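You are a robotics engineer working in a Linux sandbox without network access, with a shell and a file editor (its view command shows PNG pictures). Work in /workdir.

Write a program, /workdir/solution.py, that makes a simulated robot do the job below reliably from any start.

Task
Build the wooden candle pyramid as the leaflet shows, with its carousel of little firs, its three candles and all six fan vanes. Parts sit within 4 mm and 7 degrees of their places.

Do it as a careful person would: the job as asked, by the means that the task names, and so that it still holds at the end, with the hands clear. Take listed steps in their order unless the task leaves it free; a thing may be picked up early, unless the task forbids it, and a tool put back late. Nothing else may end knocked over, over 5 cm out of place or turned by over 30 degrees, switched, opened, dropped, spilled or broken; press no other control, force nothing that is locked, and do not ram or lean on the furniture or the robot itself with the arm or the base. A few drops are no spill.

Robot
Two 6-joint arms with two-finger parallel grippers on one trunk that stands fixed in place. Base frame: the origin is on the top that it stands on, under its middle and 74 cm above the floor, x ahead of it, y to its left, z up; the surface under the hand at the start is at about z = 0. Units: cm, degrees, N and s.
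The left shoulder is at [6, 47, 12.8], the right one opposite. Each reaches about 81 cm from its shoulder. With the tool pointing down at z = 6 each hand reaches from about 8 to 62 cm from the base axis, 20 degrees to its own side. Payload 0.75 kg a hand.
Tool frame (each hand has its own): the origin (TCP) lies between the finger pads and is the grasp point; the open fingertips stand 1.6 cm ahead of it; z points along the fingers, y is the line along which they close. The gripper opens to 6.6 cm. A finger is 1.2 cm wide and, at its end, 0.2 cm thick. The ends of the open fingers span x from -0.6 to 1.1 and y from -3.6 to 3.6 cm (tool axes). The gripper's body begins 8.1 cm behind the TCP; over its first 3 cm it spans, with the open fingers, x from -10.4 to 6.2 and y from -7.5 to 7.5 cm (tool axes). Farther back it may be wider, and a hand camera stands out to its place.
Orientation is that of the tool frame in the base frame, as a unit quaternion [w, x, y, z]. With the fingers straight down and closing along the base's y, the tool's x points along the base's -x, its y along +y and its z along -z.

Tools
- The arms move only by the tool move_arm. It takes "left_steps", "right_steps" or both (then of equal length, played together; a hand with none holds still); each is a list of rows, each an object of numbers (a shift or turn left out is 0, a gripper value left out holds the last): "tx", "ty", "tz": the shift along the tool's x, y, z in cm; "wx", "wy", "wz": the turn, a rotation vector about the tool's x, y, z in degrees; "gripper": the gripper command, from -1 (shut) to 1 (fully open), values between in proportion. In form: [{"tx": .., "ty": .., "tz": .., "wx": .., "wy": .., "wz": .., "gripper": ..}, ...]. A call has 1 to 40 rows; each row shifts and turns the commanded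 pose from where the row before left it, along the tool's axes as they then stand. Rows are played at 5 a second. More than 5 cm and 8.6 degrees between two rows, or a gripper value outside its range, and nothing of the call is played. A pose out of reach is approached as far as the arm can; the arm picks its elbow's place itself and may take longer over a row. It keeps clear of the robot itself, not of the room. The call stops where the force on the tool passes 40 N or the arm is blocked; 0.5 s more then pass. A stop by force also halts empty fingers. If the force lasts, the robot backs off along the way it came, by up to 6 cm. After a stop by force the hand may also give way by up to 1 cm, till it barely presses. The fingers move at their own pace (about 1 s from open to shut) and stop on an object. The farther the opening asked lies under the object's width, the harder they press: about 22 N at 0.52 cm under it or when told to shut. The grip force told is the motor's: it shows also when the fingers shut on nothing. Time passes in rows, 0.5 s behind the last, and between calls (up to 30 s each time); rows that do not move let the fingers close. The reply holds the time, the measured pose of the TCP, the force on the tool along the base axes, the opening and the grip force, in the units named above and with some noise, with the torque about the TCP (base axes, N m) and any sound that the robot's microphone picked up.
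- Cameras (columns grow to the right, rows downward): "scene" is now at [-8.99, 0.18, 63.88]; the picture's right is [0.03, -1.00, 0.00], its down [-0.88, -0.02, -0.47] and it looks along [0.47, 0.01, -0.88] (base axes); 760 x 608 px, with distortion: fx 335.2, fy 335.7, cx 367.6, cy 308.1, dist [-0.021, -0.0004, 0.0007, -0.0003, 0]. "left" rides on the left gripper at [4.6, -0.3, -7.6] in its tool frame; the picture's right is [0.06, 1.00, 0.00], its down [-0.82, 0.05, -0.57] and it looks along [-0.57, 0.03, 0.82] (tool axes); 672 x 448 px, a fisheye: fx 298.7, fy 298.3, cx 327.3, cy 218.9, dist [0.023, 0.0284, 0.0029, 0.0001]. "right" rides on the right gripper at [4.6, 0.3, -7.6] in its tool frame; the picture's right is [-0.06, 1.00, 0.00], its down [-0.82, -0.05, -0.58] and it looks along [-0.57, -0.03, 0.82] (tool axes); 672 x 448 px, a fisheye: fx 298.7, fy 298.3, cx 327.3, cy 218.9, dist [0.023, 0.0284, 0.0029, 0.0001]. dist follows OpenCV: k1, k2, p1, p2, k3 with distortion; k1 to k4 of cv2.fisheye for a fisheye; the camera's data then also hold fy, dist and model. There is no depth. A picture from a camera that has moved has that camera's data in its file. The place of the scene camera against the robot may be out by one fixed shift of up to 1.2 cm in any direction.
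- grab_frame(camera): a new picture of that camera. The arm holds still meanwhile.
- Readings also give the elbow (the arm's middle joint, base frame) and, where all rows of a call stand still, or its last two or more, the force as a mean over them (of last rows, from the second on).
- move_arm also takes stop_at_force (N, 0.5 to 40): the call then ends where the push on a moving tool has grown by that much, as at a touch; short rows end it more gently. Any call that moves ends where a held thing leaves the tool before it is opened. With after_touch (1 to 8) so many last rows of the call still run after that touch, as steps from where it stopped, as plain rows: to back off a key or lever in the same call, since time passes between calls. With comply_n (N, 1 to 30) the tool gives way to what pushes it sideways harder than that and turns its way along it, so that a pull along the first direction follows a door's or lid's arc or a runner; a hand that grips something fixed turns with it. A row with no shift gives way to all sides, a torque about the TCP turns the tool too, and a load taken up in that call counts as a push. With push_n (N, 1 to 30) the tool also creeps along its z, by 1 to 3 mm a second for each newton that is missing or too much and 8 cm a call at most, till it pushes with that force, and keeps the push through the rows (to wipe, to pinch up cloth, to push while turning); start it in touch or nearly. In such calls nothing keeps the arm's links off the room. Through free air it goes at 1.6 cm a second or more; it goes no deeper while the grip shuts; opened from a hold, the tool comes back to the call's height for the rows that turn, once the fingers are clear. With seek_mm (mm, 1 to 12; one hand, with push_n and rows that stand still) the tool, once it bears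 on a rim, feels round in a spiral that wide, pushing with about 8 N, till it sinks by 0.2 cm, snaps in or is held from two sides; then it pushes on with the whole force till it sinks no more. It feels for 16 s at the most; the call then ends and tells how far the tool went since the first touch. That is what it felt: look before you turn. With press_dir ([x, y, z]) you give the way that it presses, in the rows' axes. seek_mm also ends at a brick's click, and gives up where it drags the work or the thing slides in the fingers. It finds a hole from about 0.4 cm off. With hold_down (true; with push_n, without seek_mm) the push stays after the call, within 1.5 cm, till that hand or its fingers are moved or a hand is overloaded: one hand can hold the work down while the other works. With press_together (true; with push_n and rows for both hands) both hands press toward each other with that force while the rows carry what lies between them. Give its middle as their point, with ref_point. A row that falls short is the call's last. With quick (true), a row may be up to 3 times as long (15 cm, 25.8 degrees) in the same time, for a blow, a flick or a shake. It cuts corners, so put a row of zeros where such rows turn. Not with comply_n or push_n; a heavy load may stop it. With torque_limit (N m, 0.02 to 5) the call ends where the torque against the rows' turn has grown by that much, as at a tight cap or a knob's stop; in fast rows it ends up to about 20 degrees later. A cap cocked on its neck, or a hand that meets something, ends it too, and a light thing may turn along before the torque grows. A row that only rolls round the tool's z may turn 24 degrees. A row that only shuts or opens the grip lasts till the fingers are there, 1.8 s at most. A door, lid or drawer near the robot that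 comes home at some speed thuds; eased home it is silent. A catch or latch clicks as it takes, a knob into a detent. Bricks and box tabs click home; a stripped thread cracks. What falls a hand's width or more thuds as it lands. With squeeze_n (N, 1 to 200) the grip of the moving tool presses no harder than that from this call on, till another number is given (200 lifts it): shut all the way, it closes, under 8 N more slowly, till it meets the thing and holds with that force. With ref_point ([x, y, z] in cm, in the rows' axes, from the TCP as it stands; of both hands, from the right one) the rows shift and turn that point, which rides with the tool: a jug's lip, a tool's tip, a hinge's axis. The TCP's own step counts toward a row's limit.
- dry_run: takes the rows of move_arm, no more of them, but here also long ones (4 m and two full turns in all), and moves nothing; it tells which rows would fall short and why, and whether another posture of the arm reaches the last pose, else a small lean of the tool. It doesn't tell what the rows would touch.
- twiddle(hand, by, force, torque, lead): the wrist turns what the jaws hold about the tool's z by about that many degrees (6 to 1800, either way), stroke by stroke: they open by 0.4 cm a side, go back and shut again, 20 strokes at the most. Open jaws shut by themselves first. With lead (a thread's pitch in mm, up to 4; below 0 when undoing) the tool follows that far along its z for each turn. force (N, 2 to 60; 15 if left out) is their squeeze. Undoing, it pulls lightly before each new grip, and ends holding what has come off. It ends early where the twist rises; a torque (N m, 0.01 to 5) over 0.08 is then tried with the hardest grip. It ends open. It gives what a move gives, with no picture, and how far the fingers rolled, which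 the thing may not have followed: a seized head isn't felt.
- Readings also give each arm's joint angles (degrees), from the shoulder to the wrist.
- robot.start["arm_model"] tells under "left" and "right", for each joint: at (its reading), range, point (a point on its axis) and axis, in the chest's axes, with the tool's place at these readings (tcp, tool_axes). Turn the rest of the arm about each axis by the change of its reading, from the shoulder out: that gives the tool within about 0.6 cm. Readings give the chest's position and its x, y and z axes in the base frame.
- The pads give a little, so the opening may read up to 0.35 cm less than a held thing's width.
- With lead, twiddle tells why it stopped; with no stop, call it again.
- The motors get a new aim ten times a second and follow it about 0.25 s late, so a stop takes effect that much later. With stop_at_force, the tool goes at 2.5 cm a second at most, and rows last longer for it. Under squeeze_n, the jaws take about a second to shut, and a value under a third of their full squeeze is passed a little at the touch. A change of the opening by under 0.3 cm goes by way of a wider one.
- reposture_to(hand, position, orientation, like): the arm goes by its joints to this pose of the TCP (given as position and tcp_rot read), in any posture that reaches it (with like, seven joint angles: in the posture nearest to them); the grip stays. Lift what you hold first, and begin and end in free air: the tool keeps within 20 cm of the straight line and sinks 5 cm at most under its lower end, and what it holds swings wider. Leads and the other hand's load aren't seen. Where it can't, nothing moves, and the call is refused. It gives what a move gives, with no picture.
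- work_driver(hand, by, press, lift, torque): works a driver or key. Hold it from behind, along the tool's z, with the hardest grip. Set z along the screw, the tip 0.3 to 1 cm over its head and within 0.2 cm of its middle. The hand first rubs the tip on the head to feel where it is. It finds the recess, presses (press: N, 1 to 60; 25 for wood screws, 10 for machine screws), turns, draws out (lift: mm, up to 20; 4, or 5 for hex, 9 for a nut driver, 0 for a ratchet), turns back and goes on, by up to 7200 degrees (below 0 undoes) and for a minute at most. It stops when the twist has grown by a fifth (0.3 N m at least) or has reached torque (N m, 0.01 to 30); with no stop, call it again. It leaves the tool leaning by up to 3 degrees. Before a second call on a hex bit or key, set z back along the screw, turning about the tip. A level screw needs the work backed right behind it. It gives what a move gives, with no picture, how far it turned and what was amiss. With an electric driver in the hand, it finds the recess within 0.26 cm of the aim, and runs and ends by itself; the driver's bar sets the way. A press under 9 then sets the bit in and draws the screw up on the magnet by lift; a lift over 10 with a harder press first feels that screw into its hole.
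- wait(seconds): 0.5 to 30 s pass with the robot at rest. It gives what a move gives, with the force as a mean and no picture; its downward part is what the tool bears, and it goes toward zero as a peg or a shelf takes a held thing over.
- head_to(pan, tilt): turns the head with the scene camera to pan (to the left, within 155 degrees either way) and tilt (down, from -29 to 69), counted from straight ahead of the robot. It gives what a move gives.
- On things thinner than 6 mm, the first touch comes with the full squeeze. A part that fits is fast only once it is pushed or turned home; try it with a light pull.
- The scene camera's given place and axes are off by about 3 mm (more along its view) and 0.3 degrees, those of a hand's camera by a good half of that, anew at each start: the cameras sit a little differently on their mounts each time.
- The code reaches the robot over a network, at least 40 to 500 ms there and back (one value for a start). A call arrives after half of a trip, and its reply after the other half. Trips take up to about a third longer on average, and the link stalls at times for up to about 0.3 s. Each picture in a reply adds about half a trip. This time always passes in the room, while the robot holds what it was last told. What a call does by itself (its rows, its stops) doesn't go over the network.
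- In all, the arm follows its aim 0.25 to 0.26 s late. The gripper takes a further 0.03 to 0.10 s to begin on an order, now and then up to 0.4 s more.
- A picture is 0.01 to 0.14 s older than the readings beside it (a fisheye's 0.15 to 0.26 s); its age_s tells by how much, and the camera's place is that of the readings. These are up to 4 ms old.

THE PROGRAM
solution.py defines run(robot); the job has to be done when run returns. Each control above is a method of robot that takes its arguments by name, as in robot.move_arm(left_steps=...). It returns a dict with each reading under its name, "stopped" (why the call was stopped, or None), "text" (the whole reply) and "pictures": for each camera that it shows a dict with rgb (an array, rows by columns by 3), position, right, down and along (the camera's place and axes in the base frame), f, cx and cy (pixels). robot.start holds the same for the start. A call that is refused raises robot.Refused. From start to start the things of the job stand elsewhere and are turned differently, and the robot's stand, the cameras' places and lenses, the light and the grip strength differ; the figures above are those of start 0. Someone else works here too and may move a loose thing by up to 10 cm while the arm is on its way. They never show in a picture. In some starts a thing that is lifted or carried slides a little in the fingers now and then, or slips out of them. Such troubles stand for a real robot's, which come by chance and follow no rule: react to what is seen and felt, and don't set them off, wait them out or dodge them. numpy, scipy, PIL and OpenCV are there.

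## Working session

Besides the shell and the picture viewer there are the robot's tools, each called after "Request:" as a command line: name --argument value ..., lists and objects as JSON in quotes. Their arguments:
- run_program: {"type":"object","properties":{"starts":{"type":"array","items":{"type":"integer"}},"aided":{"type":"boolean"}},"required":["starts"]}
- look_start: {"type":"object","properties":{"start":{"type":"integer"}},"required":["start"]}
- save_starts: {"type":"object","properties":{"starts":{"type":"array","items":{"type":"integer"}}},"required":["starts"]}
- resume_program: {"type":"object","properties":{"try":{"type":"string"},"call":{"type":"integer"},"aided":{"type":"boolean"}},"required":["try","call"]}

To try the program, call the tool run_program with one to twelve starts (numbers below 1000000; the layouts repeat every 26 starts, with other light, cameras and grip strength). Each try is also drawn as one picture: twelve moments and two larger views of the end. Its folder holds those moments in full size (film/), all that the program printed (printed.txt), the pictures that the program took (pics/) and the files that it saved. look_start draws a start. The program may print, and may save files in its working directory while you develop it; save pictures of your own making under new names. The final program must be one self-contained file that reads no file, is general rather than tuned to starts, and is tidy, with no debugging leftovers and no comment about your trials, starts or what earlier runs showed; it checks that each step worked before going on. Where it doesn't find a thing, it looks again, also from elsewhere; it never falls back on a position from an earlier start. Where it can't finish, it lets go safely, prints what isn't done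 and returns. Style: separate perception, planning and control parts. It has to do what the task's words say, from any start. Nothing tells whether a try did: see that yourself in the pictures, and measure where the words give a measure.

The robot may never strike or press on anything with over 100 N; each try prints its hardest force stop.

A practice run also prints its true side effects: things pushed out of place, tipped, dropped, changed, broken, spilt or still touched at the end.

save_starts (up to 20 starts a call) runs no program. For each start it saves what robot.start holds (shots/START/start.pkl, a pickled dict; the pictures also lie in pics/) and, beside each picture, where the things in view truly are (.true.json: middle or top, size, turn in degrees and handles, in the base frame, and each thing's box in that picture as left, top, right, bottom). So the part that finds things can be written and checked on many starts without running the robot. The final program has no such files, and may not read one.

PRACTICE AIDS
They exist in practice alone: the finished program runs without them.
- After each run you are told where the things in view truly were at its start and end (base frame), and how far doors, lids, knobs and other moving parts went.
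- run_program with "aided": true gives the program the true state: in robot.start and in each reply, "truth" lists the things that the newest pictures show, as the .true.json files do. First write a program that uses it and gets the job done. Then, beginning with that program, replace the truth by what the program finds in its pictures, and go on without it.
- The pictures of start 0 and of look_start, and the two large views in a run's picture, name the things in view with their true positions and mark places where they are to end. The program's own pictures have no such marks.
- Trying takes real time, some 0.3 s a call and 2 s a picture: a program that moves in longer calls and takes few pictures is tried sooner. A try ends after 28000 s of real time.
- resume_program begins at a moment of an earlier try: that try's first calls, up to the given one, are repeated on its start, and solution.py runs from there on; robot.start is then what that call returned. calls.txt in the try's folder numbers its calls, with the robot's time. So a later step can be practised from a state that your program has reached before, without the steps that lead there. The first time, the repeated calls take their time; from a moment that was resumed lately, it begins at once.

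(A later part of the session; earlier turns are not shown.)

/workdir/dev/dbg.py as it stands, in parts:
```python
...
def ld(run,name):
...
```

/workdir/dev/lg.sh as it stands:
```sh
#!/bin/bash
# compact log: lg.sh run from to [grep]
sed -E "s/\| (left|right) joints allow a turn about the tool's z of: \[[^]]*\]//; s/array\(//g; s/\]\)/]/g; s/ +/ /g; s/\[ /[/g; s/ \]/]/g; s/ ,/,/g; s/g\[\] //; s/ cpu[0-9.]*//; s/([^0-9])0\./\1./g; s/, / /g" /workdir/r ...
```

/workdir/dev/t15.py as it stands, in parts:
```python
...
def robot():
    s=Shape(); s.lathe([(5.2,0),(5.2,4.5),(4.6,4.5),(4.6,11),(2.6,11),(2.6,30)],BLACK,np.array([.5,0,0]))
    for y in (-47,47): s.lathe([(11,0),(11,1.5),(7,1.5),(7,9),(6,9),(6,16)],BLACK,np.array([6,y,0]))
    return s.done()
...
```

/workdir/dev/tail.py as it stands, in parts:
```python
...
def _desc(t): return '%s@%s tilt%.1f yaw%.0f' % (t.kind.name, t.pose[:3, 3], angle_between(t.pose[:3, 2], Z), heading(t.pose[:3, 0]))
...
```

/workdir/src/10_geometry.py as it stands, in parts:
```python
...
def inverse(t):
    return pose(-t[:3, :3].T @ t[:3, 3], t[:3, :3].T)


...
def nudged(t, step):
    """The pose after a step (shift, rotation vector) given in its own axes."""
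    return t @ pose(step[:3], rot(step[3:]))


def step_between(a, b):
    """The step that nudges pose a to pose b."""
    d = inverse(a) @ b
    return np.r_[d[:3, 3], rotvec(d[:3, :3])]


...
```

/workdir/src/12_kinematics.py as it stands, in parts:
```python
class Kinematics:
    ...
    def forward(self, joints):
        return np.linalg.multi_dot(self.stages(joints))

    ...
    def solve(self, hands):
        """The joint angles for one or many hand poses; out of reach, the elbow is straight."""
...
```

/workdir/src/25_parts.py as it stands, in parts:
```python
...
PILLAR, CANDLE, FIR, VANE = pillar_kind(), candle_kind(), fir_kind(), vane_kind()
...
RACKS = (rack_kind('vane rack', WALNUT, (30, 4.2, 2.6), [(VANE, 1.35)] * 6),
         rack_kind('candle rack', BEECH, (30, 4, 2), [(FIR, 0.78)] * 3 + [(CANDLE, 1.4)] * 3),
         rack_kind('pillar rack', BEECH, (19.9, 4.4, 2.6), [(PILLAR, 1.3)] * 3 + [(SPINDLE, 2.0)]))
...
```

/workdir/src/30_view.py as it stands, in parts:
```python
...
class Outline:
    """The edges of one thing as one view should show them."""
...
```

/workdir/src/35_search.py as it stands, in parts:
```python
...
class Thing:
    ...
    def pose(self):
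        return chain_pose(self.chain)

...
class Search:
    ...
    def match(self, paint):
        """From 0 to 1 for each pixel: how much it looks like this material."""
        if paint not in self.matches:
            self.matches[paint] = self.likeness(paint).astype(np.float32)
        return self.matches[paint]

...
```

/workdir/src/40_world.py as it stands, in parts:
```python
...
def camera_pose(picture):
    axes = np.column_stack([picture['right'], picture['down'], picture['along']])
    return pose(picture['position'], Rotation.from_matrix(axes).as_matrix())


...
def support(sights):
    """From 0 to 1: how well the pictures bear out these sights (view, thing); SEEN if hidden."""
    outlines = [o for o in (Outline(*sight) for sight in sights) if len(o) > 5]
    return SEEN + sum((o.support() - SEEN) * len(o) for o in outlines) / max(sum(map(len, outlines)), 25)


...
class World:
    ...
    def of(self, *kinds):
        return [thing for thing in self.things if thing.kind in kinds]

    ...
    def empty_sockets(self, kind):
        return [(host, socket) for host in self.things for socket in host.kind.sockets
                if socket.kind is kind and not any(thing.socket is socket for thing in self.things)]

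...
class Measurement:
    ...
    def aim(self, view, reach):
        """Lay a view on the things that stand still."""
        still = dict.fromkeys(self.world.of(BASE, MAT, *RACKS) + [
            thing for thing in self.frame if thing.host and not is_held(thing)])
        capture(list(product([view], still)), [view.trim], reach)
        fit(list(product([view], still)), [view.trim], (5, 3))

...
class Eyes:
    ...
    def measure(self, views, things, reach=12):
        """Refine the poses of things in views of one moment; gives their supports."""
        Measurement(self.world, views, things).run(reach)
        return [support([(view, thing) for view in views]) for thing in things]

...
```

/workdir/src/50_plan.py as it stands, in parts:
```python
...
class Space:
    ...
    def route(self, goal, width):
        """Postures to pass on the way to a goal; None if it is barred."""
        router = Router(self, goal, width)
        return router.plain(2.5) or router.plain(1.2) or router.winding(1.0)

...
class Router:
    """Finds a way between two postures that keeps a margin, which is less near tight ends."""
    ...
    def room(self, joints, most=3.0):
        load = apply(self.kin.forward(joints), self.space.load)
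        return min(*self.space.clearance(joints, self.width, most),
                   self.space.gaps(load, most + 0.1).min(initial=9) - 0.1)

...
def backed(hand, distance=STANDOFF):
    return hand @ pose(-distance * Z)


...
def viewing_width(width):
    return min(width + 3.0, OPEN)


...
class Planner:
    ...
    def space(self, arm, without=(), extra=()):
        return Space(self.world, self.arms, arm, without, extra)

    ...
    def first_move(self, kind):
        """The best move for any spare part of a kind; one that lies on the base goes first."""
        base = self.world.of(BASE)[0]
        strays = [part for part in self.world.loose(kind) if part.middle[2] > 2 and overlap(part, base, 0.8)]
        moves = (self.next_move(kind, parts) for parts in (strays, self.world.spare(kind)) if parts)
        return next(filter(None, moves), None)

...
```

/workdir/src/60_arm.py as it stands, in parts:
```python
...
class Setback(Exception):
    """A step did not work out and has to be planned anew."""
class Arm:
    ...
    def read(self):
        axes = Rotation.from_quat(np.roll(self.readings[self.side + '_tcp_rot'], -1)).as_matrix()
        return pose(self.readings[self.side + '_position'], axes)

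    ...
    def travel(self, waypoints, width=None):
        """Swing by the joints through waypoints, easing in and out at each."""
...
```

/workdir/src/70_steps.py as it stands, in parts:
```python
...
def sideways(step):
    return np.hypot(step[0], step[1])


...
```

```bash
cd /workdir/dev; cat ../src/60_arm.py ../src/12_kinematics.py; grep -E '^ *43[01][ .:]' ../runs/019_start302/calls.txt | cut -c1-600; grep '^\[430' ../runs/019_start302/log.txt | cut -c400-1200
```

```text
# ======================================================================================
# Control 1: one arm
# ======================================================================================

JOINT_NUDGE = np.array([0.4, 0.4, 0.4, 1.0, 1.0, 1.0])      # the least turn that a joint repeats well
PAD_GIVE = 0.12         # by how much the opening reads less than a held part's width
EMPTY = 0.15            # the opening under which the fingers hold nothing


class Setback(Exception):
    """A step did not work out and has to be planned anew."""


class Arm:
    """One arm: what it reads, what it was last told, and its ways of moving."""

    halo = 0.12

    def __init__(self, robot, side, readings):
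        self.robot, self.side, self.readings = robot, side, readings
        start = robot.start
        self.kin = Kinematics(start['arm_model'][side], start['chest position'])
        self.trim = Link(np.eye(4), TRIM_SPREAD)
        self.aim = self.read
        self.mount = Link(inverse(self.read) @ camera_pose(start['pictures'][side]),
                          (0.25, 0.25, 0.25, 0.35, 0.35, 0.35))

    @property
    def read(self):
        axes = Rotation.from_quat(np.roll(self.readings[self.side + '_tcp_rot'], -1)).as_matrix()
        return pose(self.readings[self.side + '_position'], axes)

    @property
    def width(self):
        return self.readings[self.side + '_gripper_width']

    @property
    def joints(self):
        return self.kin.solve(self.pose)

    @property
    def chain(self):
        return self.kin.chain(self.kin.solve(self.read)) + [self.trim]

    @property
    def pose(self):
        return chain_pose(self.chain)

    @property
    def shape(self):
        return hand_shape(round(self.width, 2))

    def readings_for(self, joints):
        """What the joints would read with the hand truly in this posture."""
        hand = inverse(self.kin.foot.pose) @ self.kin.forward(joints) @ inverse(self.trim.pose)
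        return self.kin.solve(hand) - self.kin.bias

    def lag(self, joints):
        """By how much friction holds each joint back; the shoulder's grows with the reach."""
        reach = np.linalg.norm((self.kin.forward(joints)[:3, 3] - self.kin.shoulder)[:2])
        return np.array([0.25, 0.08 + 0.012 * reach, 0.45, 0.25, 0.22, 0.35])

    def send(self, aims, width=None):
        """Play one row for each aim, or more where a step is too long."""
        rows, starts = [], []
        for aim in aims:
            step = step_between(self.aim, aim)
            pieces = int(max(np.linalg.norm(step[:3]) / 4.95, np.linalg.norm(step[3:]) / 8.5)) + 1
            for left in range(pieces, 0, -1):
                step = step_between(self.aim, aim) / left
                starts.append(self.aim)
                self.aim = nudged(self.aim, step)
                rows.append(dict(zip(('tx', 'ty', 'tz', 'wx', 'wy', 'wz'), step.round(5).tolist())))
        if width is not None:
            rows[len(rows) // 3]['gripper'] = float(np.clip(2 * width / OPEN - 1, -1, 1))
        for first in range(0, len(rows), 40):
            try:
                reply = self.robot.move_arm(**{self.side + '_steps': rows[first:first + 40]})
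            except self.robot.Refused as refusal:
                self.aim = starts[first]
                raise Setback(refusal) from refusal
            self.readings.update(reply)
            if reply['stopped']:
                self.aim = self.read
                raise Setback(reply['stopped'])

    def follow(self, path, width=None, free=True):
        """Lead the joints along a path of true angles, each aimed ahead by what friction takes.

        In free air, the error that remains is made up for in the moves that follow.
        """
        here = self.kin.solve(self.read)
        lead = np.clip((self.kin.solve(self.aim) - here) / self.lag(here), -1, 1)
        aims = []
        for joints in map(self.readings_for, path):
            lead = np.clip(lead + 5 * (joints - here) / JOINT_NUDGE, -1, 1)
            aims.append(self.kin.forward(joints + lead * self.lag(joints)))
            here = joints
        self.send(aims, width)
        if free:
            miss = here - self.kin.solve(self.read)
            self.aim = self.kin.forward(self.kin.solve(self.aim) - miss + np.clip(0.3 * miss, -0.2, 0.2))

    def line(self, goal, pace=1.0, start=None):
        """The path of a straight move, at so many cm a row."""
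        start = self.pose if start is None else start
        step = step_between(start, goal)
        count = int(max(np.linalg.norm(step[:3]), np.linalg.norm(step[3:]) / 5) / pace) + 1
        return [self.kin.solve(nudged(start, step * i / count)) for i in range(1, count + 1)]

    def travel(self, waypoints, width=None):
        """Swing by the joints through waypoints, easing in and out at each."""
        path, here = [], self.joints
        for joints in waypoints:
            cruise = max(int(np.ceil(duration(self.kin, here, joints) - 1.3)), 0)
            shares = np.cumsum([0.5] + [1] * cruise + [0.6, 0.2])
            path += [here + (joints - here) * share for share in shares / shares[-1]]
            here = joints
        self.trim = Link(np.eye(4), TRIM_SPREAD)
        self.follow(path + [here] * 3, width)
        if not near(self.pose, self.kin.forward(here), 2.5, 6):
            raise Setback(f'the {self.side} arm did not get there')

    def reach(self, goal, width=None, within=0.15):
        """Move straight to a pose nearby, and once more if friction left the hand off it."""
        for _ in range(2):
            self.follow(self.line(goal) + [self.kin.solve(goal)], width)
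            if np.linalg.norm(goal[:3, 3] - self.pose[:3, 3]) < within:
                break

    def settle(self, goal, point, within, rounds=3):
        """Bring a point of the hand exactly over where it is at a goal pose, ready to go down.

        Joints that stick come to rest alike after like moves, so the same short approach is
        repeated with the last error taken off.
        """
        target = self.kin.solve(goal)
        ahead = self.kin.solve(shifted(goal, -Z)) - target
        run_up = np.where(ahead < 0, -1, 1) * np.maximum(JOINT_NUDGE, 0.4 * np.abs(ahead))
        for _ in range(rounds):
            self.follow(self.line(self.kin.forward(target - run_up))
                        + [target - share * run_up for share in (1, 0.5, 0)])
            miss = apply(goal, point) - apply(self.pose, point)
            if np.hypot(*miss[:2]) < within and abs(miss[2]) < 0.25:
                break
        return miss

    def stir(self, centre):
        """Circle round a pose in a widening spiral, and come back to it."""
        self.follow([self.kin.solve(shifted(centre, polar(radius, 60 * i)))
                     for i, radius in enumerate([*np.linspace(0.15, 0.45, 12), 0, 0])], free=False)

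    def shut(self):
        self.send([self.aim], 0)

    def let_go(self, width):
        """Stop pressing on anything, and then open to this width."""
        self.send([self.read] * 3, width)


class Kinematics:
    """The joints of one arm, with the offsets by which their readings are out.

    Joint angles here are: azimuth, upper arm from upright, elbow bend, forearm roll,
    wrist bend, hand roll. "Read" poses are what the motors tell; "true" poses are
    where the hand really is.
    """

    AXES = (Z, Y, Y, Z, Y, Z)
    OFFSET_SPREAD = (1.5, 0.3, 0.5, 3.0, 3.0, 3.0)
    LOWEST = np.array([-170, -60, 12, -110, 14, -168])
    HIGHEST = np.array([170, 76, 152, 110, 121, 168])

    def __init__(self, model, chest):
        points = np.array(model['point'], float)
        self.shoulder = np.asarray(chest, float) + points[1]
        self.upper = np.linalg.norm(points[3] - points[1])
        self.fore = np.linalg.norm(points[5] - points[3])
        self.hand = np.linalg.norm(model['tcp'] - points[5])
        self.offsets = [Link(np.eye(4), np.r_[[0.005] * 3, 0.01 + spread * axis])
                        for axis, spread in zip(self.AXES, self.OFFSET_SPREAD)]
        self.foot = Link(np.eye(4), (0.3, 0.3, 0.3, 0.01, 0.01, 0.01))
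        self.bias = np.zeros(6)

    def adopt_offsets(self):
        """Take over the fitted offsets for the conversions between read and true."""
        self.bias = np.array([rotvec(link.pose[:3, :3]) @ axis
                              for link, axis in zip(self.offsets, self.AXES)])
        for link, axis, angle in zip(self.offsets, self.AXES, self.bias):
            link.pose = turn(axis * angle)

    def stages(self, joints):
        places = (self.shoulder, 0 * Z, self.upper * Z, self.fore * Z, 0 * Z, self.hand * Z)
        return [pose(place, rot(axis * angle))
                for place, axis, angle in zip(places, self.AXES, joints)]

    def forward(self, joints):
        return np.linalg.multi_dot(self.stages(joints))

    def chain(self, joints):
        """Links from the room to the true hand at these joint readings."""
        return [self.foot] + [link for stage, offset in zip(self.stages(joints), self.offsets)
                              for link in (Link(stage), offset)]

    def solve(self, hands):
        """The joint angles for one or many hand poses; out of reach, the elbow is straight."""
        wrist = hands[..., :3, 3] - self.hand * hands[..., :3, 2] - self.shoulder
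        span = np.linalg.norm(wrist, axis=-1)
        azimuth, lean = np.arctan2(wrist[..., 1], wrist[..., 0]), np.arccos(wrist[..., 2] / span)
        first, second = (np.arccos(np.clip((a * a + span ** 2 - b * b) / (2 * a * span), -1, 1))
                         for a, b in ((self.upper, self.fore), (self.fore, self.upper)))
        across = np.stack([-np.sin(azimuth), np.cos(azimuth), 0 * azimuth], -1)
        slope = (lean + second)[..., None]
        along = np.sin(slope) * np.cross(across, Z) + np.cos(slope) * Z
        rest = np.stack([np.cross(across, along), across, along], -2) @ hands[..., :3, :3]
        return np.stack([azimuth, lean - first, first + second,
                         np.arctan2(rest[..., 1, 2], rest[..., 0, 2]),
                         np.arccos(np.clip(rest[..., 2, 2], -1, 1)),
                         np.arctan2(rest[..., 2, 1], -rest[..., 2, 0])], -1) / RAD

    def slack(self, joints):
        """By how many degrees these true joint angles stay inside the limits."""
        return np.minimum(joints - self.bias - self.LOWEST, self.HIGHEST - joints + self.bias).min(-1)

    def limited(self, joints):
        return np.clip(joints, self.LOWEST + self.bias + 2, self.HIGHEST + self.bias - 2)

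    def strain(self, hands):
        """A cost for awkward hand poses, infinite for those out of reach."""
        joints = self.solve(hands)
        slack = self.slack(joints)
        cost = (np.clip(1 - slack / 22, 0, 1) ** 2 + 0.3 * (joints[..., 3] / 90) ** 2
                + 0.2 * (joints[..., 5] / 170) ** 2)
        return np.where(slack > 0, cost, np.inf)
430 950.8 s move_arm
431 955.1 s move_arm
ts allow a turn about the tool's z of: [260.0, -80.0] stops so far: 1, the hardest at 46 N stopped in row 22 (left hand): the force on the tool passed its limit at 46 N (the readings are from after the stop); the commanded pose is now the measured one
```

```bash
cd /workdir/dev; ls ../runs/019_start302/pics | grep -E '^4[5-7]' | grep png | tr '\n' ' '; sed -n 428,434p ../runs/019_start302/calls.txt | cut -c1-300
```

```text
450_right.png 453_left.png 454_right.png 456_left.png 462_left.png 465_left.png 466_right.png 468_left.png 469_right.png 473_left.png 474_right.png 477_left.png 478_right.png 428 943.9 s grab_frame
429 944.3 s grab_frame
430 950.8 s move_arm
431 955.1 s move_arm
432 959.9 s move_arm
433 961.2 s head_to
434 961.5 s grab_frame
```

```bash
cd /workdir/dev; cat > t60.py <<'P'
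from dbg import *
import json
np.set_printoptions(precision=1,suppress=True,linewidth=200)
B=ld('019_start302','ck0429'); arm=B.arms[0]
m=B.planner.first_move(VANE)
sp=B.planner.space(arm); goal=arm.kin.solve(backed(m.hands[0]))
print('start',arm.joints,'read',arm.readings['left_joint angles'],'bias',arm.kin.bias)
r=sp.route(goal,viewing_width(m.width)); print(r)
class R:
    Refused=KeyError
    def move_arm(s,**k): s.rows=k['left_steps']; raise Setback()
arm.robot=R(); aim=arm.aim
try: arm.travel(r,3.45)
except Setback: pass
ro=Router(sp,goal,3.45)
for i,row in enumerate(arm.robot.rows):
    st=np.array([row[k] for k in ('tx','ty','tz','wx','wy','wz')]); aim=nudged(aim,st); q=arm.kin.solve(aim)
    print(i+1,aim[:3,3],q,'%.1f %.1f room %.1f'%(np.linalg.norm(st[:3]),np.linalg.norm(st[3:]),ro.room(q+arm.kin.bias,6)))
for n in ('428','431'):
    j=json.load(open('/workdir/runs/019_start302/pics/%s_left.json'%n)); h=camera_pose(j)@inverse(arm.mount.mean); print(n,h[:3,3],arm.kin.solve(h))
P
python3 t60.py
```

```text
start [-59.4  27.9  56.2  10.5  78.9 -30. ] read [58.4, 17.6, 0.0, 66.0, -9.4, 82.2, 24.9] bias [-0.6  0.1 -0.1  0.9 -2.6 -4.5]
[array([-60.4,  12.2,  69.6,  10.7,  81.3, -30.5]), array([ -23. ,    0.2,  121.2,  -15. ,   53.5, -104.1])]
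1 [33.3  8.2 25.2] [-58.8  24.4  58.8   9.5  82.5 -24.7] 2.1 0.8 room 3.4
2 [31.3 11.1 26.9] [-59.1  17.5  64.7   9.7  83.4 -25.2] 3.9 0.3 room 6.0
3 [30.2 12.8 27.7] [-59.3  13.5  68.3   9.8  83.9 -25.4] 2.3 0.2 room 6.0
4 [29.8 13.5 28. ] [-59.4  12.1  69.5   9.8  84.1 -25.5] 0.8 0.1 room 6.0
5 [30.3 13.9 27.4] [-57.9  11.8  70.9   8.7  82.9 -27.7] 0.9 3.7 room 6.0
6 [30.8 14.9 26.2] [-55.9  11.2  73.7   7.3  81.4 -31.7] 1.6 6.0 room 6.0
7 [31.2 15.8 25. ] [-53.8  10.5  76.5   5.9  79.9 -35.7] 1.6 6.1 room 6.0
8 [31.6 16.9 23.9] [-51.8   9.9  79.3   4.5  78.4 -39.8] 1.6 6.2 room 6.0
9 [31.9 17.9 22.7] [-49.8   9.3  82.1   3.1  76.9 -43.8] 1.6 6.3 room 6.0
10 [32.2 19.  21.6] [-47.8   8.6  84.9   1.7  75.4 -47.8] 1.6 6.4 room 6.0
11 [32.4 20.1 20.4] [-45.7   8.   87.7   0.3  73.9 -51.9] 1.6 6.5 room 6.0
12 [32.5 21.2 19.3] [-43.7   7.4  90.5  -1.1  72.4 -55.9] 1.6 6.6 room 6.0
13 [32.5 22.3 18.2] [-41.7   6.8  93.3  -2.5  70.9 -60. ] 1.6 6.6 room 6.0
14 [32.5 23.4 17.1] [-39.7   6.1  96.1  -3.9  69.4 -64. ] 1.6 6.7 room 6.0
15 [32.4 24.5 16. ] [-37.6   5.5  98.9  -5.3  67.9 -68. ] 1.5 6.8 room 6.0
16 [32.3 25.6 15. ] [-35.6   4.9 101.8  -6.7  66.3 -72.1] 1.5 6.9 room 6.0
17 [32.  26.7 13.9] [-33.6   4.2 104.6  -8.1  64.8 -76.1] 1.5 6.9 room 6.0
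18 [31.7 27.7 12.9] [-31.6   3.6 107.4  -9.5  63.3 -80.2] 1.5 7.0 room 6.0
19 [31.4 28.8 11.9] [-29.5   3.  110.2 -10.9  61.8 -84.2] 1.5 7.1 room 6.0
20 [31.  29.8 10.9] [-27.5   2.4 113.  -12.3  60.3 -88.2] 1.5 7.1 room 5.4
21 [30.5 30.8 10. ] [-25.5   1.7 115.8 -13.7  58.7 -92.3] 1.5 7.2 room 4.5
22 [29.9 31.8  9.1] [-23.5   1.1 118.6 -15.1  57.2 -96.3] 1.5 7.3 room 3.7
23 [29.6 32.4  8.5] [-22.3   0.7 120.3 -15.9  56.3 -98.8] 0.9 4.4 room 3.3
24 [29.5 32.6  8.3] [-21.9   0.6 120.9 -16.2  56.  -99.6] 0.3 1.5 room 3.2
25 [29.5 32.6  8.3] [-21.9   0.6 120.9 -16.2  56.  -99.6] 0.0 0.0 room 3.2
26 [29.5 32.6  8.3] [-21.9   0.6 120.9 -16.2  56.  -99.6] 0.0 0.0 room 3.2
27 [29.5 32.6  8.3] [-21.9   0.6 120.9 -16.2  56.  -99.6] 0.0 0.0 room 3.2
428 [36.2  7.8 24.3] [-52.6  48.   20.5   0.6 114.7 -79. ]
431 [40.6 30.6  8.7] [ -27.8   23.7   90.4    5.    70.  -115.8]
```

View /workdir/runs/019_start302/film.png

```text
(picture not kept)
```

```bash
cd /workdir/dev; cat > t61.py <<'P'
from dbg import *
import json,pickle
np.set_printoptions(precision=1,suppress=True,linewidth=200)
B=ld('019_start302','ck0429'); arm=B.arms[0]
for m in pickle.load(open('/workdir/runs/019_start302/moves.pkl','rb')):
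    if m['n']==431: print([ (q,arm.kin.forward(q)[:3,3]) for q in m['aims'][:2]])
for t in B.world.of(VANE,*RACKS): print(load._desc(t))
fs=sorted(glob.glob('/workdir/runs/019_start302/pics/*.png'))
print([os.path.basename(f) for f in fs if 440<int(os.path.basename(f)[:3])<500])
E,vs,ts,a=ld('019_start302','0429_measure'); E2,v2=ld('019_start302','0434_review'); E3,v3,t3=ld('019_start302','0436_confirm')
print(sorted(os.listdir('/workdir/runs/019_start302/dbg'))[90:125])
ims=[v.rgb for v in vs]+[cv2.resize(v2.rgb[170:394,220:556],None,fx=2,fy=2),v3.rgb]
cv2.imwrite('/tmp/a.png',np.vstack([np.hstack(ims[:2]),np.hstack(ims[2:])])[...,::-1])
P
python3 t61.py; ./lg.sh 019_start302 395 424 'plan|confirm|TRUE' | cut -c1-260 | head -12
```

```text
[(array([-27.3,  -2.1, 108.9, -15. ,  60.4, -83.6]), array([32.5, 28.2, 15.8])), (array([-25.9,  -3.5, 107.8, -13.8,  64.2, -76. ]), array([32.3, 29.4, 16.8]))]
vane rack@[38.  29.6 -0. ] tilt0.0 yaw-0
vane@[35.9  5.  17. ] tilt6.7 yaw-29
vane@[30.1 30.5  1.2] tilt3.5 yaw90
vane@[34.4  4.2 17.1] tilt5.0 yaw-88
candle rack@[36.9 22.2  0. ] tilt0.0 yaw6
pillar rack@[37.6 -8.8  0. ] tilt0.1 yaw-1
vane@[15.6 18.6  0.2] tilt32.3 yaw74
vane@[35.9  6.7 17.1] tilt5.7 yaw32
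vane@[61.8 38.   0.2] tilt32.2 yaw-132
['441_left.png', '442_right.png', '449_left.png', '450_right.png', '453_left.png', '454_right.png', '456_left.png', '462_left.png', '465_left.png', '466_right.png', '468_left.png', '469_right.png', '473_left.png', '474_right.png', '477_left.png', '478_right.png', '484_scene.png', '486_left.png', '489_scene.png', '491_scene.png', '493_scene.png', '495_left.png', '497_left.png', '499_left.png']
['0408_confirm.pkl', '0413_measure.pkl', '0417_measure.pkl', '0420_measure.pkl', '0425_measure.pkl', '0429_measure.pkl', '0434_confirm.pkl', '0434_review.pkl', '0436_confirm.pkl', '0439_review.pkl', '0441_review.pkl', '0443_confirm.pkl', '0443_review.pkl', '0445_confirm.pkl', '0445_review.pkl', '0447_review.pkl', '0449_review.pkl', '0451_review.pkl', '0454_review.pkl', '0456_review.pkl', '0458_review.pkl', '0460_review.pkl', '0464_confirm.pkl', '0470_measure.pkl', '0474_measure.pkl', '0480_measure.pkl', '0484_measure.pkl', '0486_confirm.pkl', '0493_measure.pkl', '0498_measure.pkl', '0503_measure.pkl', '0508_measure.pkl', '0511_measure.pkl', '0514_measure.pkl', '0520_measure.pkl']
[402 889s] measure ['vane@[34.43 4.23 17.13] tilt3.3 yaw-89 .66' 'hub@[34.39 6.02 16.05] tilt3.0 yaw31 .76'] trims [[.03 .06 -. -.03 -. -.11] [-.08 -.04 -.11 .04 -.18 .21]] TRUE [29.6 35.5 2.6] tilt3 yaw90.0 z[.7 4.4] est[34.61 -.62 18.85]
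[406 894s] measure ['vane@[34.45 4.07 17.09] tilt5.0 yaw-89 .64'] trims [[.04 .04 -.02 -.23 -.04 -.] [-.1 -.03 -.13 -.01 -.19 .16]] TRUE [29.6 35.5 2.6] tilt3 yaw90.0 z[.7 4.4] est[34.64 -.92 18.34]
[406 894s] FITTED vane [-.02 -.04 -. -.54 2.7 .04] TRUE [29.6 35.5 2.6] tilt3 yaw90.0 z[.7 4.4] est[34.64 -.92 18.34]
[406 894s] plan vane@[25.02 30.41 1.25] tilt3.5 yaw90 left w.45 cost 2.03 to [34.43 7.55 17.15] q [[-39. 1. 128. -2. 48. -127.] [-53. 40. 43. -2. 100. -144.]]
[408 903s] measure ['vane@[24.81 30.49 1.24] tilt3.5 yaw90 .85'] trims [[.03 -.05 -.02 .02 .11 .01]] TRUE [24.3 35.5 2.6] tilt3 yaw90.0 z[.7 4.4] est[24.8 35.46 2.54]
[408 903s] measure ['vane@[24.77 30.51 1.24] tilt3.5 yaw90 .85'] trims [[.01 -.01 -.02 .02 .1 .]] TRUE [24.3 35.5 2.6] tilt3 yaw90.0 z[.7 4.4] est[24.76 35.48 2.54]
[408 903s] confirm True vane@[24.77 30.51 1.24] tilt3.5 yaw90 moved .24
[408 903s] plan vane@[24.77 30.51 1.24] tilt3.5 yaw90 left w.45 cost 1.42 to [34.43 7.55 17.15] q [[-39. . 129. -2. 48. -127.] [-53. 40. 43. -2. 100. -144.]]
[413 911s] measure ['vane@[24.5 29.94 4.26] tilt13.0 yaw90 .47'] trims [[. . . . -. .]] TRUE [24.0 34.9 3.4] tilt26 yaw90.0 z[-.5 7.2] est[24.48 35.06 4.71]
[417 928s] measure ['vane@[36.42 4.97 19.36] tilt16.5 yaw-28 .60' 'hub@[34.31 5.88 16.03] tilt3.4 yaw31 .78'] trims [[.07 .11 .01 .16 -.2 .1] [.09 -.04 -.09 -.13 -.23 .04]] TRUE [40.6 2.4 19.4] tilt17 yaw-28.0 z[16.3 22.5] est[40.95 2.55 19.49]
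[420 933s] measure ['vane@[35.84 4.93 18.82] tilt3.7 yaw-28 .56' 'hub@[34.31 5.91 16.05] tilt3.5 yaw31 .77'] trims [[.06 .08 -.05 .02 -.17 .15] [.06 -.02 -.09 -.15 -.23 -.02]] TRUE [39.9 2.4 19.9] tilt4 yaw-28.0 z[18.0 21.9] est[40.22 2.57 20.09]
```

View /tmp/a.png

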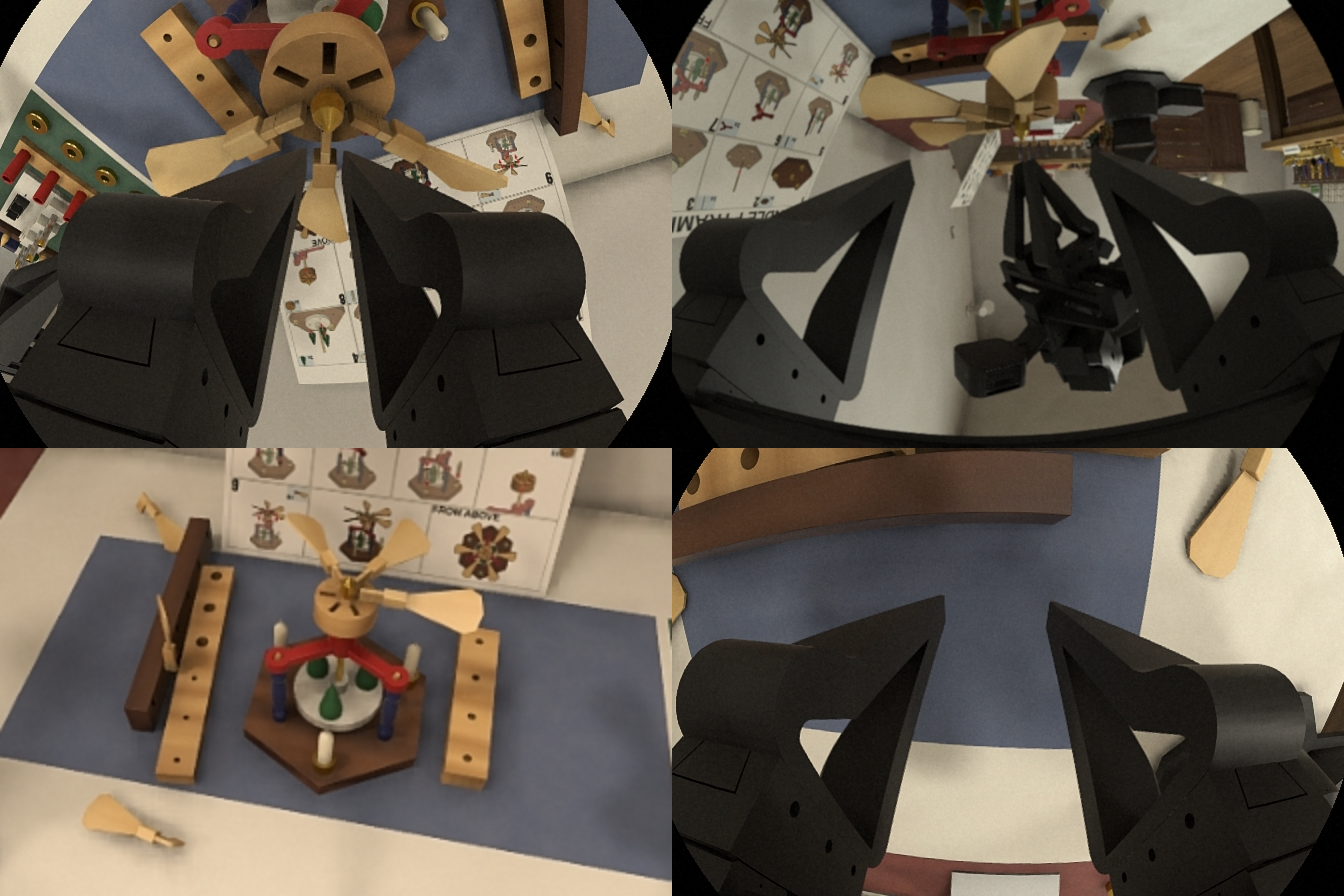

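```bash
cd /workdir/dev; ./lg.sh 019_start302 407 416 | grep -v plan | cut -c1-230; cat > t62.py <<'P'
from dbg import *
E,v,t=ld('019_start302','0408_confirm'); E2,vs,ts,a=ld('019_start302','0413_measure')
cv2.imwrite('/tmp/a.png',np.hstack([v.rgb,vs[0].rgb])[...,::-1])
P
python3 t62.py; ./lg.sh 019_start302 0 60 'calibrate' | tail -1 | cut -c1-300
```

```text
[407 903s] mv l n32 g[.05] F[-.2 -.8 1.2] w3.46 gf.0 at [25.03 31.28 8.66]
[407 903s] miss [-.19 .03 -.15] dq [-.37 .4 -.07 .25 .49 -.62]
[408 903s] measure ['vane@[24.81 30.49 1.24] tilt3.5 yaw90 .85'] trims [[.03 -.05 -.02 .02 .11 .01]] TRUE [24.3 35.5 2.6] tilt3 yaw90.0 z[.7 4.4] est[24.8 35.46 2.54]
[408 903s] measure ['vane@[24.77 30.51 1.24] tilt3.5 yaw90 .85'] trims [[.01 -.01 -.02 .02 .1 .]] TRUE [24.3 35.5 2.6] tilt3 yaw90.0 z[.7 4.4] est[24.76 35.48 2.54]
[408 903s] confirm True vane@[24.77 30.51 1.24] tilt3.5 yaw90 moved .24
[409 906s] mv l n3 g[-.53] F[1.0 -.5 2.7] w1.55 gf.0 at [24.83 31.36 7.53]
[409 906s] miss [-.18 -.01 -.03] dq [-.44 -.13 .17 .23 .09 -.79]
[410 908s] mv l n5 F[1.2 .3 2.4] w1.55 gf.1 at [24.65 31.07 4.56]
[410 908s] miss [.06 .1 -.05] dq [.34 .18 -.07 -.12 .13 .42]
[411 909s] mv l n1 g[-1.0] F[1.6 .5 2.1] w.32 gf32.7 at [24.62 31.08 4.51]
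[412 911s] mv l n5 F[.4 1.4 -3.1] w.32 gf32.9 at [24.44 31.17 7.29]
[412 911s] miss [.18 -.09 .07] dq [-.03 .2 -.34 .19 -.01 -.13]
[413 911s] measure ['vane@[24.5 29.94 4.26] tilt13.0 yaw90 .47'] trims [[. . . . -. .]] TRUE [24.0 34.9 3.4] tilt26 yaw90.0 z[-.5 7.2] est[24.48 35.06 4.71]
[413 911s] hold w.32 moved in hand [-.59 -.02 .23 -.24 9.69 .35]
[413 911s] delivery vane@[24.5 29.94 4.26] tilt13.0 yaw90 left w.44 cost 4.46 to [36. 4.95 17.03] q [[-55. 42. 39. 3. 93. -26.]]
[414 918s] mv l n28 F[-6.7 8.2 -4.6] w.32 gf32.4 at [37.01 4.54 22.69]
[414 918s] miss [-.37 .1 .56] dq [-.19 -1.38 1.34 -.21 -.61 -.31]
[415 928s] mv r n39 g[1.0] F[4.7 4.0 .8] w6.59 gf.0 at [36.16 -7.6 25.33]
[415 928s] miss [.07 .12 -.27] dq [.29 .23 -.07 -.65 -.53 .25]
[415 928s] watch 2 [36.16 -7.6 25.33]
[25 85s] calibrate [[-.56 .07 -.14 .92 -2.6 -4.55] [-.65 .06 -.54 1.97 .82 -1.58]] trim [-.12 .1 -.07 -.06 -.02 .09] TRUE [33.8 5.5 1.8] tilt0 yaw-90.0 z[.0 3.6] est[34.14 5.57 1.83]
```

View /tmp/a.png

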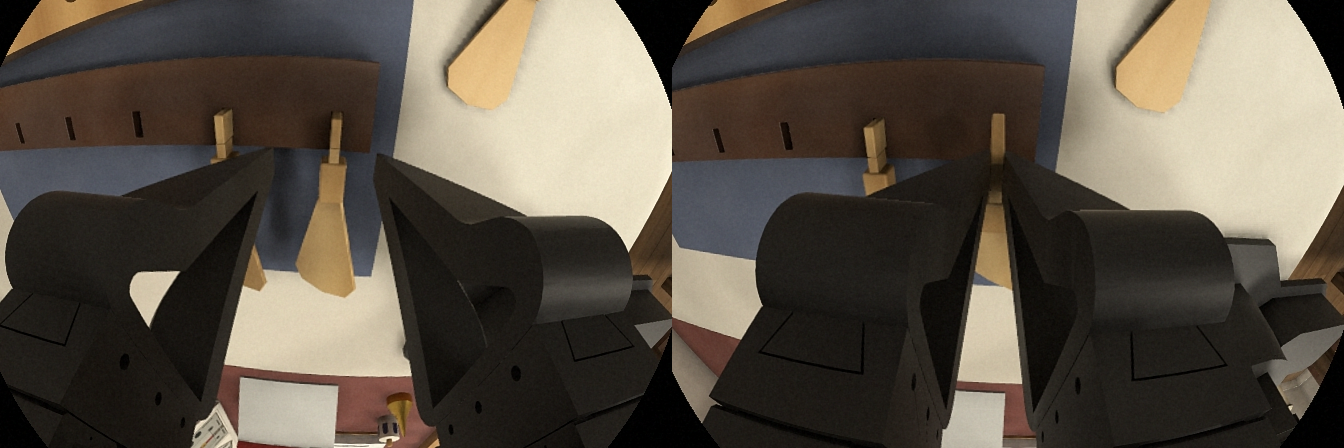

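```bash
cd /workdir/dev; cat > t63.py <<'P'
from dbg import *
import re
np.set_printoptions(precision=2,suppress=True,linewidth=200)
def picks(run):
    L=open(f'/workdir/runs/{run}/log.txt').read().split('\n'); out=[]; shut=None
    for l in L:
        m=re.match(r'\[(\d+)',l)
        if not m: continue
        n=int(m.group(1))
        if 'g[-1.0]' in l: shut=n
        if ' hold w' in l and shut and n-shut==2: out.append(n)
    return out
if __name__=='__main__':
  for d in sorted(glob.glob('/workdir/runs/'+sys.argv[1])):
    run=os.path.basename(d)
    for n in picks(run):
        E,vs,ts,a=ld(run,'%04d_measure'%n); part=ts[0]; v=vs[0]
        c=[(h,s) for h,s in E.world.empty_sockets(part.kind) if h.kind in RACKS and sideways(step_between(h.pose@s.pose,part.pose))<1.2]
        if not c: continue
        rack,s=c[0]; before=rack.pose@s.pose
        r=E.measure(vs,[part]); s0=support([(v,rack)]); n0=len(Outline(v,rack))
        r=E.measure(vs,[rack],8)
        print(run[-3:],n,part.kind.name,'n',n0,'s0 %.2f s1 %.2f moved %.2f'%(s0,r[0],sideways(step_between(before,rack.pose@s.pose))),flush=True)
P
(OMP_NUM_THREADS=1 python3 t63.py '019_start29[2-7]' > /tmp/o1 2>&1 &  OMP_NUM_THREADS=1 python3 t63.py '019_start29[89]' > /tmp/o2 2>&1;  OMP_NUM_THREADS=1 python3 t63.py '019_start30*' >> /tmp/o2 2>&1; wait); cat /tmp/o1 /tmp/o2 > /tmp/o; wc -l /tmp/o; sort -k9 -n /tmp/o | head -8; echo; sort -k7 -n /tmp/o | head -5; echo;  sort -k11 -n /tmp/o | tail -6; sort -k5 -n /tmp/o | head -3
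```

```text
118 /tmp/o
298 347 vane n 183 s0 0.18 s1 0.52 moved 0.14
293 202 pillar n 79 s0 0.20 s1 0.61 moved 0.24
297 410 vane n 150 s0 0.25 s1 0.62 moved 0.20
295 474 vane n 175 s0 0.23 s1 0.64 moved 0.16
297 387 vane n 169 s0 0.25 s1 0.64 moved 0.10
294 467 vane n 180 s0 0.14 s1 0.65 moved 0.25
298 369 vane n 147 s0 0.13 s1 0.65 moved 0.18
297 186 pillar n 32 s0 0.38 s1 0.66 moved 0.12

303 210 pillar n 47 s0 0.02 s1 0.95 moved 0.27
299 318 candle n 21 s0 0.06 s1 0.87 moved 0.17
299 364 vane n 221 s0 0.07 s1 0.72 moved 0.18
300 304 candle n 20 s0 0.07 s1 0.81 moved 0.16
301 337 vane n 135 s0 0.07 s1 0.74 moved 0.14

293 202 pillar n 79 s0 0.20 s1 0.61 moved 0.24
294 467 vane n 180 s0 0.14 s1 0.65 moved 0.25
300 437 vane n 194 s0 0.13 s1 0.73 moved 0.26
303 210 pillar n 47 s0 0.02 s1 0.95 moved 0.27
301 148 pillar n 84 s0 0.20 s1 0.92 moved 0.29
294 420 vane n 204 s0 0.14 s1 0.68 moved 0.33
292 287 candle n 20 s0 0.32 s1 0.84 moved 0.08
293 289 candle n 20 s0 0.77 s1 0.84 moved 0.01
294 298 candle n 20 s0 0.22 s1 0.84 moved 0.07
```

```bash
cd /workdir/dev; grep '^302' /tmp/o; sed -i 's/sideways(step_between(h.pose@s.pose,part.pose))<1.2/sideways(step_between(h.pose@s.pose,part.pose))<2/' t63.py; cat ../src/30_view.py | sed -n 1,240p
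```

```text
302 39 spindle n 103 s0 0.11 s1 0.73 moved 0.09
302 161 pillar n 53 s0 0.64 s1 0.88 moved 0.07
302 187 pillar n 68 s0 0.68 s1 0.84 moved 0.07
302 212 pillar n 105 s0 0.54 s1 0.83 moved 0.09
302 269 candle n 20 s0 0.29 s1 0.84 moved 0.06
302 293 candle n 55 s0 0.60 s1 0.89 moved 0.10
302 315 candle n 30 s0 0.26 s1 0.98 moved 0.21
302 389 vane n 218 s0 0.11 s1 0.72 moved 0.21
302 413 vane n 111 s0 0.13 s1 0.83 moved 0.22
# ======================================================================================
# Perception 3: pictures, and fitting shapes to their edges
# ======================================================================================

EDGE_NOISE = 0.7        # px, of one edge sample
EDGE_SPACING = 3.0      # px between the samples along an edge


class View:
    """One picture with its lens, the chain that places it, and the things that it may show."""

    def __init__(self, picture, chain, trim=None):
        self.rgb = np.asarray(picture['rgb'])
        self.smooth = cv2.GaussianBlur(self.rgb.astype(np.float32), (0, 0), 0.6)
        self.white = white_of(self.rgb)
        self.focal = np.array([picture['f'], picture.get('fy', picture['f'])], float)
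        self.centre = np.array([picture['cx'], picture['cy']], float)
        self.dist = np.asarray(picture.get('dist', np.zeros(5)), float)
        self.fisheye = picture.get('model') == 'fisheye'
        self.size = np.array(self.rgb.shape[1::-1])
        self.chain, self.trim = chain, trim     # the trim is the link that is this picture's own
        self.things = {}        # thing -> (shape, chain) at the time of the picture

    @property
    def pose(self):
        return chain_pose(self.chain)

    def add(self, thing):
        self.things[thing] = thing.shape, thing.chain

    def lens(self, local):
        """Pixels of points that are given in the camera's axes."""
        k = self.dist
        if self.fisheye:
            radius = np.maximum(np.hypot(local[:, 0], local[:, 1]), 1e-9)
            theta = np.arctan2(radius, local[:, 2])
            t = theta ** 2
            bent = theta * (1 + t * (k[0] + t * (k[1] + t * (k[2] + t * k[3]))))
            return local[:, :2] * (bent / radius)[:, None] * self.focal + self.centre
        a, b = np.clip(local[:, :2] / np.maximum(local[:, 2:], 1e-3), -2.5, 2.5).T
        t = a * a + b * b
        gain = 1 + t * (k[0] + t * (k[1] + t * k[4]))
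        flat = np.c_[a * gain + 2 * k[2] * a * b + k[3] * (t + 2 * a * a),
                     b * gain + k[2] * (t + 2 * b * b) + 2 * k[3] * a * b]
        return flat * self.focal + self.centre

    def project(self, points):
        return self.lens(apply(inverse(self.pose), np.atleast_2d(points)))

    def rays(self, pixels):
        """The directions in the room along which these pixels look."""
        pixels = np.atleast_2d(np.asarray(pixels, float))
        flat = (pixels - self.centre) / self.focal
        for _ in range(8):
            if self.fisheye:
                theta = np.linalg.norm(flat, axis=1, keepdims=True)
                local = np.c_[flat * np.sinc(theta / np.pi), np.cos(theta)]
            else:
                local = np.c_[flat, np.ones(len(flat))]
            flat = flat + 0.85 * (pixels - self.lens(local)) / self.focal
        return unit(local) @ self.pose[:3, :3].T

    def on_level(self, pixels, z):
        """Where these pixels' rays meet the level plane at height z."""
        eye, rays = self.pose[:3, 3], self.rays(pixels)
        return eye + rays * ((z - eye[2]) / np.minimum(rays[:, 2:], -1e-3))

    def inside(self, pixels, border=4):
        within = ((pixels > border) & (pixels < self.size - 1 - border)).all(1)
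        if self.fisheye:
            within &= np.linalg.norm(pixels - self.centre, axis=1) < 0.5 * self.size[0] - border
        return within

    def colours(self, pixels):
        """Colours at an array (rows, columns, 2) of pixel positions."""
        return cv2.remap(self.smooth, pixels.astype(np.float32), None, cv2.INTER_LINEAR,
                         borderMode=cv2.BORDER_REPLICATE)

    def unhidden(self, points, owner=None, ignored=()):
        """Which points in the room lie in the picture with nothing known before them."""
        eye = self.pose[:3, 3]
        seen = self.inside(self.project(points))
        for thing, (shape, chain) in self.things.items():
            if seen.any() and thing not in ignored:
                back = inverse(chain_pose(chain))
                grow = -0.01 if thing is owner else thing.halo
                seen[seen] = ~shape.hides(apply(back, eye), apply(back, points[seen]), grow)
        return seen


class Outline:
    """The edges of one thing as one view should show them."""

    def __init__(self, view, thing):
        self.view, self.thing = view, thing
        shape, self.chain = view.things[thing]
        place, camera = chain_pose(self.chain), view.pose
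        points, tangents, outward, paints = shape.edges_from(apply(inverse(place), camera[:3, 3]))
        points = apply(place, points)
        local = apply(inverse(camera), points)
        pixels = view.lens(local)
        slopes = np.stack([(view.lens(local + 0.01 * axis) - pixels) / 0.01
                           for axis in camera[:3, :3]], axis=2)
        along = np.einsum('nij,nj->ni', slopes, tangents @ place[:3, :3].T)
        share = np.minimum(np.linalg.norm(along, axis=1) / EDGE_SPACING, 1)
        keep = np.diff(np.floor(np.cumsum(share)), prepend=0) > 0
        keep[keep] = view.unhidden(points[keep], thing)
        normals = unit(along[keep] @ [[0, 1], [-1, 0]])
        slopes, outward = slopes[keep], outward[keep] @ place[:3, :3].T
        normals[np.einsum('ni,nij,nj->n', normals, slopes, outward) < 0] *= -1
        self.points, self.pixels, self.normals = points[keep], pixels[keep], normals
        self.paints, self.crease = paints[keep], ~outward.any(1)
        self.slopes = np.einsum('ni,nij->nj', normals, slopes)

    def __len__(self):
        return len(self.points)

    def evidence(self, reach, shift=(0, 0)):
        """Offsets along the normals, with the contrast and an edge's likelihood at each."""
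        offsets = np.arange(-reach - 2, reach + 2.1, 0.5)
        spots = self.pixels[:, None] + shift + offsets[:, None] * self.normals[:, None]
        aside = (self.normals @ [[0, 1], [-1, 0]])[:, None]
        strip = sum(self.view.colours(spots + s * aside) for s in (-1, 0, 1)) / 3
        inner, outer = strip[:, :-8], strip[:, 8:]
        change = strip[:, 5:-3] - strip[:, 3:-5]
        contrast = np.linalg.norm(change, axis=2)
        relative = contrast / (strip[:, 4:-4].mean(2) + 40)
        likely = relative ** 2 / (relative ** 2 + 0.045 ** 2)
        hole = self.paints == HOLE
        likely[hole] *= change[hole].sum(2) > 0
        own = paint_match(inner / self.view.white, self.paints[:, None])
        other = paint_match(outer / self.view.white, self.paints[:, None])
        fits = np.where(self.crease[:, None], 0.7 * np.minimum(own, other), own * (1 - 0.3 * other))
        likely[~hole] *= 0.15 + 0.85 * fits[~hole]
        return offsets[4:-4], contrast, likely

    def candidates(self, reach):
        """For each sample, the offsets of the edges near it and their likelihoods."""
        offsets, contrast, likely = self.evidence(reach + 0.5)
        before, here, after = contrast[:, :-2], contrast[:, 1:-1], contrast[:, 2:]
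        peak = (here >= before) & (here > after)
        strongest = maximum_filter1d(here, 11, axis=1)
        fine = 0.25 * (before - after) / np.minimum(before - 2 * here + after, -1e-6)
        return (offsets[1:-1] + np.where(peak, fine, 0),
                likely[:, 1:-1] * peak * np.sqrt(here / (strongest + 1e-6)))

    def jacobian(self, links):
        """How each sample moves along its normal when the free links are nudged."""
        result = np.zeros((len(self), 6 * len(links)))
        for chain, sign in ((self.chain, 1), (self.view.chain, -1)):
            frame = np.eye(4)
            for link in chain:
                frame = frame @ link.pose
                if link in links:
                    i = 6 * links.index(link)
                    lever = np.cross(self.points - frame[:3, 3], self.slopes) * RAD
                    result[:, i:i + 3] += sign * self.slopes @ frame[:3, :3]
                    result[:, i + 3:i + 6] += sign * lever @ frame[:3, :3]
        return result

    def support(self):
        """From 0 to 1: how well the picture bears out the outline where it is now."""
        if len(self) < 6:
            return 0.0
        offsets, likely = self.candidates(2)
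        best = (likely * np.exp(-0.5 * (offsets / 1.0) ** 2)).max(1)
        return float(np.average(best, weights=np.where(self.crease, 0.2, 1)))


def fit(sights, links, reaches=(6, 3, 2)):
    """Adjust the links till the outlines of the sights (view, thing) lie on edges.

    Returns the information matrix of the result, priors included.
    """
    prior = block_diag(*[link.info for link in links])
    info = prior
    for reach in reaches:
        outlines = [o for o in (Outline(*sight) for sight in sights) if len(o)]
        if not outlines:
            break
        offsets, likely = map(np.vstack, zip(*[o.candidates(reach) for o in outlines]))
        jacobian = np.vstack([o.jacobian(links) for o in outlines])
        strain = np.concatenate([step_between(link.mean, link.pose) for link in links])
        step = np.zeros(len(strain))
        for width in np.geomspace(0.6 * reach, max(0.2 * reach, 0.6), 8):
            misses = offsets - (jacobian @ step)[:, None]
            votes = likely * np.exp(-0.5 * (misses / width) ** 2)
            total = votes.sum(1) + 1e-9
            weighted = jacobian.T * (total / (total + 0.15) / max(EDGE_NOISE, 0.5 * width) ** 2)
            info = prior + weighted @ jacobian
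            pull = weighted @ ((votes * offsets).sum(1) / total)
            step = np.linalg.solve(info, pull - prior @ strain)
        for link, own in zip(links, step.reshape(-1, 6)):
            link.pose = nudged(link.pose, own)
    return info


def slide_search(sights, reach):
    """The shift in the picture, of up to reach px, that lays these outlines best on edges."""
    outlines = [Outline(*sight) for sight in sights]
    view = sights[0][0]
    pixels, normals, paints = (np.concatenate([getattr(o, name)[~o.crease] for o in outlines])
                               for name in ('pixels', 'normals', 'paints'))
    if len(pixels) < 8:
        return np.zeros(2), 0.0
    few = slice(None, None, len(pixels) // 150 + 1)
    pixels, normals, paints = pixels[few, None], normals[few, None], paints[few, None]

    def scores(shifts, gap):
        inner = view.colours(pixels + shifts - gap * normals)
        outer = view.colours(pixels + shifts + gap * normals)
        relative = np.linalg.norm(outer - inner, axis=2) / ((inner + outer).mean(2) / 2 + 40)
        edge = relative ** 2 / (relative ** 2 + 0.12 ** 2)
        own = paint_match(inner / view.white, paints)
        other = paint_match(outer / view.white, paints)
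        fits = np.where(paints == HOLE, (outer - inner).sum(2) > 0, own * (1 - 0.3 * other))
        return (edge * (0.15 + 0.85 * fits)).mean(0)

    best = np.zeros(2)
    for span, pitch in ((reach, max(2.0, reach / 12)), (max(2.0, reach / 12), 1.0)):
        steps = np.arange(-np.ceil(span / pitch), np.ceil(span / pitch) + 1) * pitch
        shifts = best + np.array(list(product(steps, steps)))
        score = scores(shifts, max(1.3, 0.8 * pitch))
        best = shifts[np.argmax(score * (1 - 0.1 * (shifts ** 2).sum(1) / reach ** 2))]
    return best, float(score.max())


def capture(sights, links, reach):
    """Bring outlines that are up to reach px off near enough to their edges for a fit."""
    shift, score = slide_search(sights, reach)
    if score > 0:
        outlines = [Outline(*sight) for sight in sights]
        jacobian = np.vstack([o.jacobian(links) for o in outlines])
        wanted = np.concatenate([o.normals @ shift for o in outlines])
        weight = 10 / len(wanted)
        prior = block_diag(*[link.info for link in links])
        step = np.linalg.solve(prior + weight * jacobian.T @ jacobian, weight * jacobian.T @ wanted)
        for link, own in zip(links, step.reshape(-1, 6)):
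            link.pose = nudged(link.pose, own)
    return score
```

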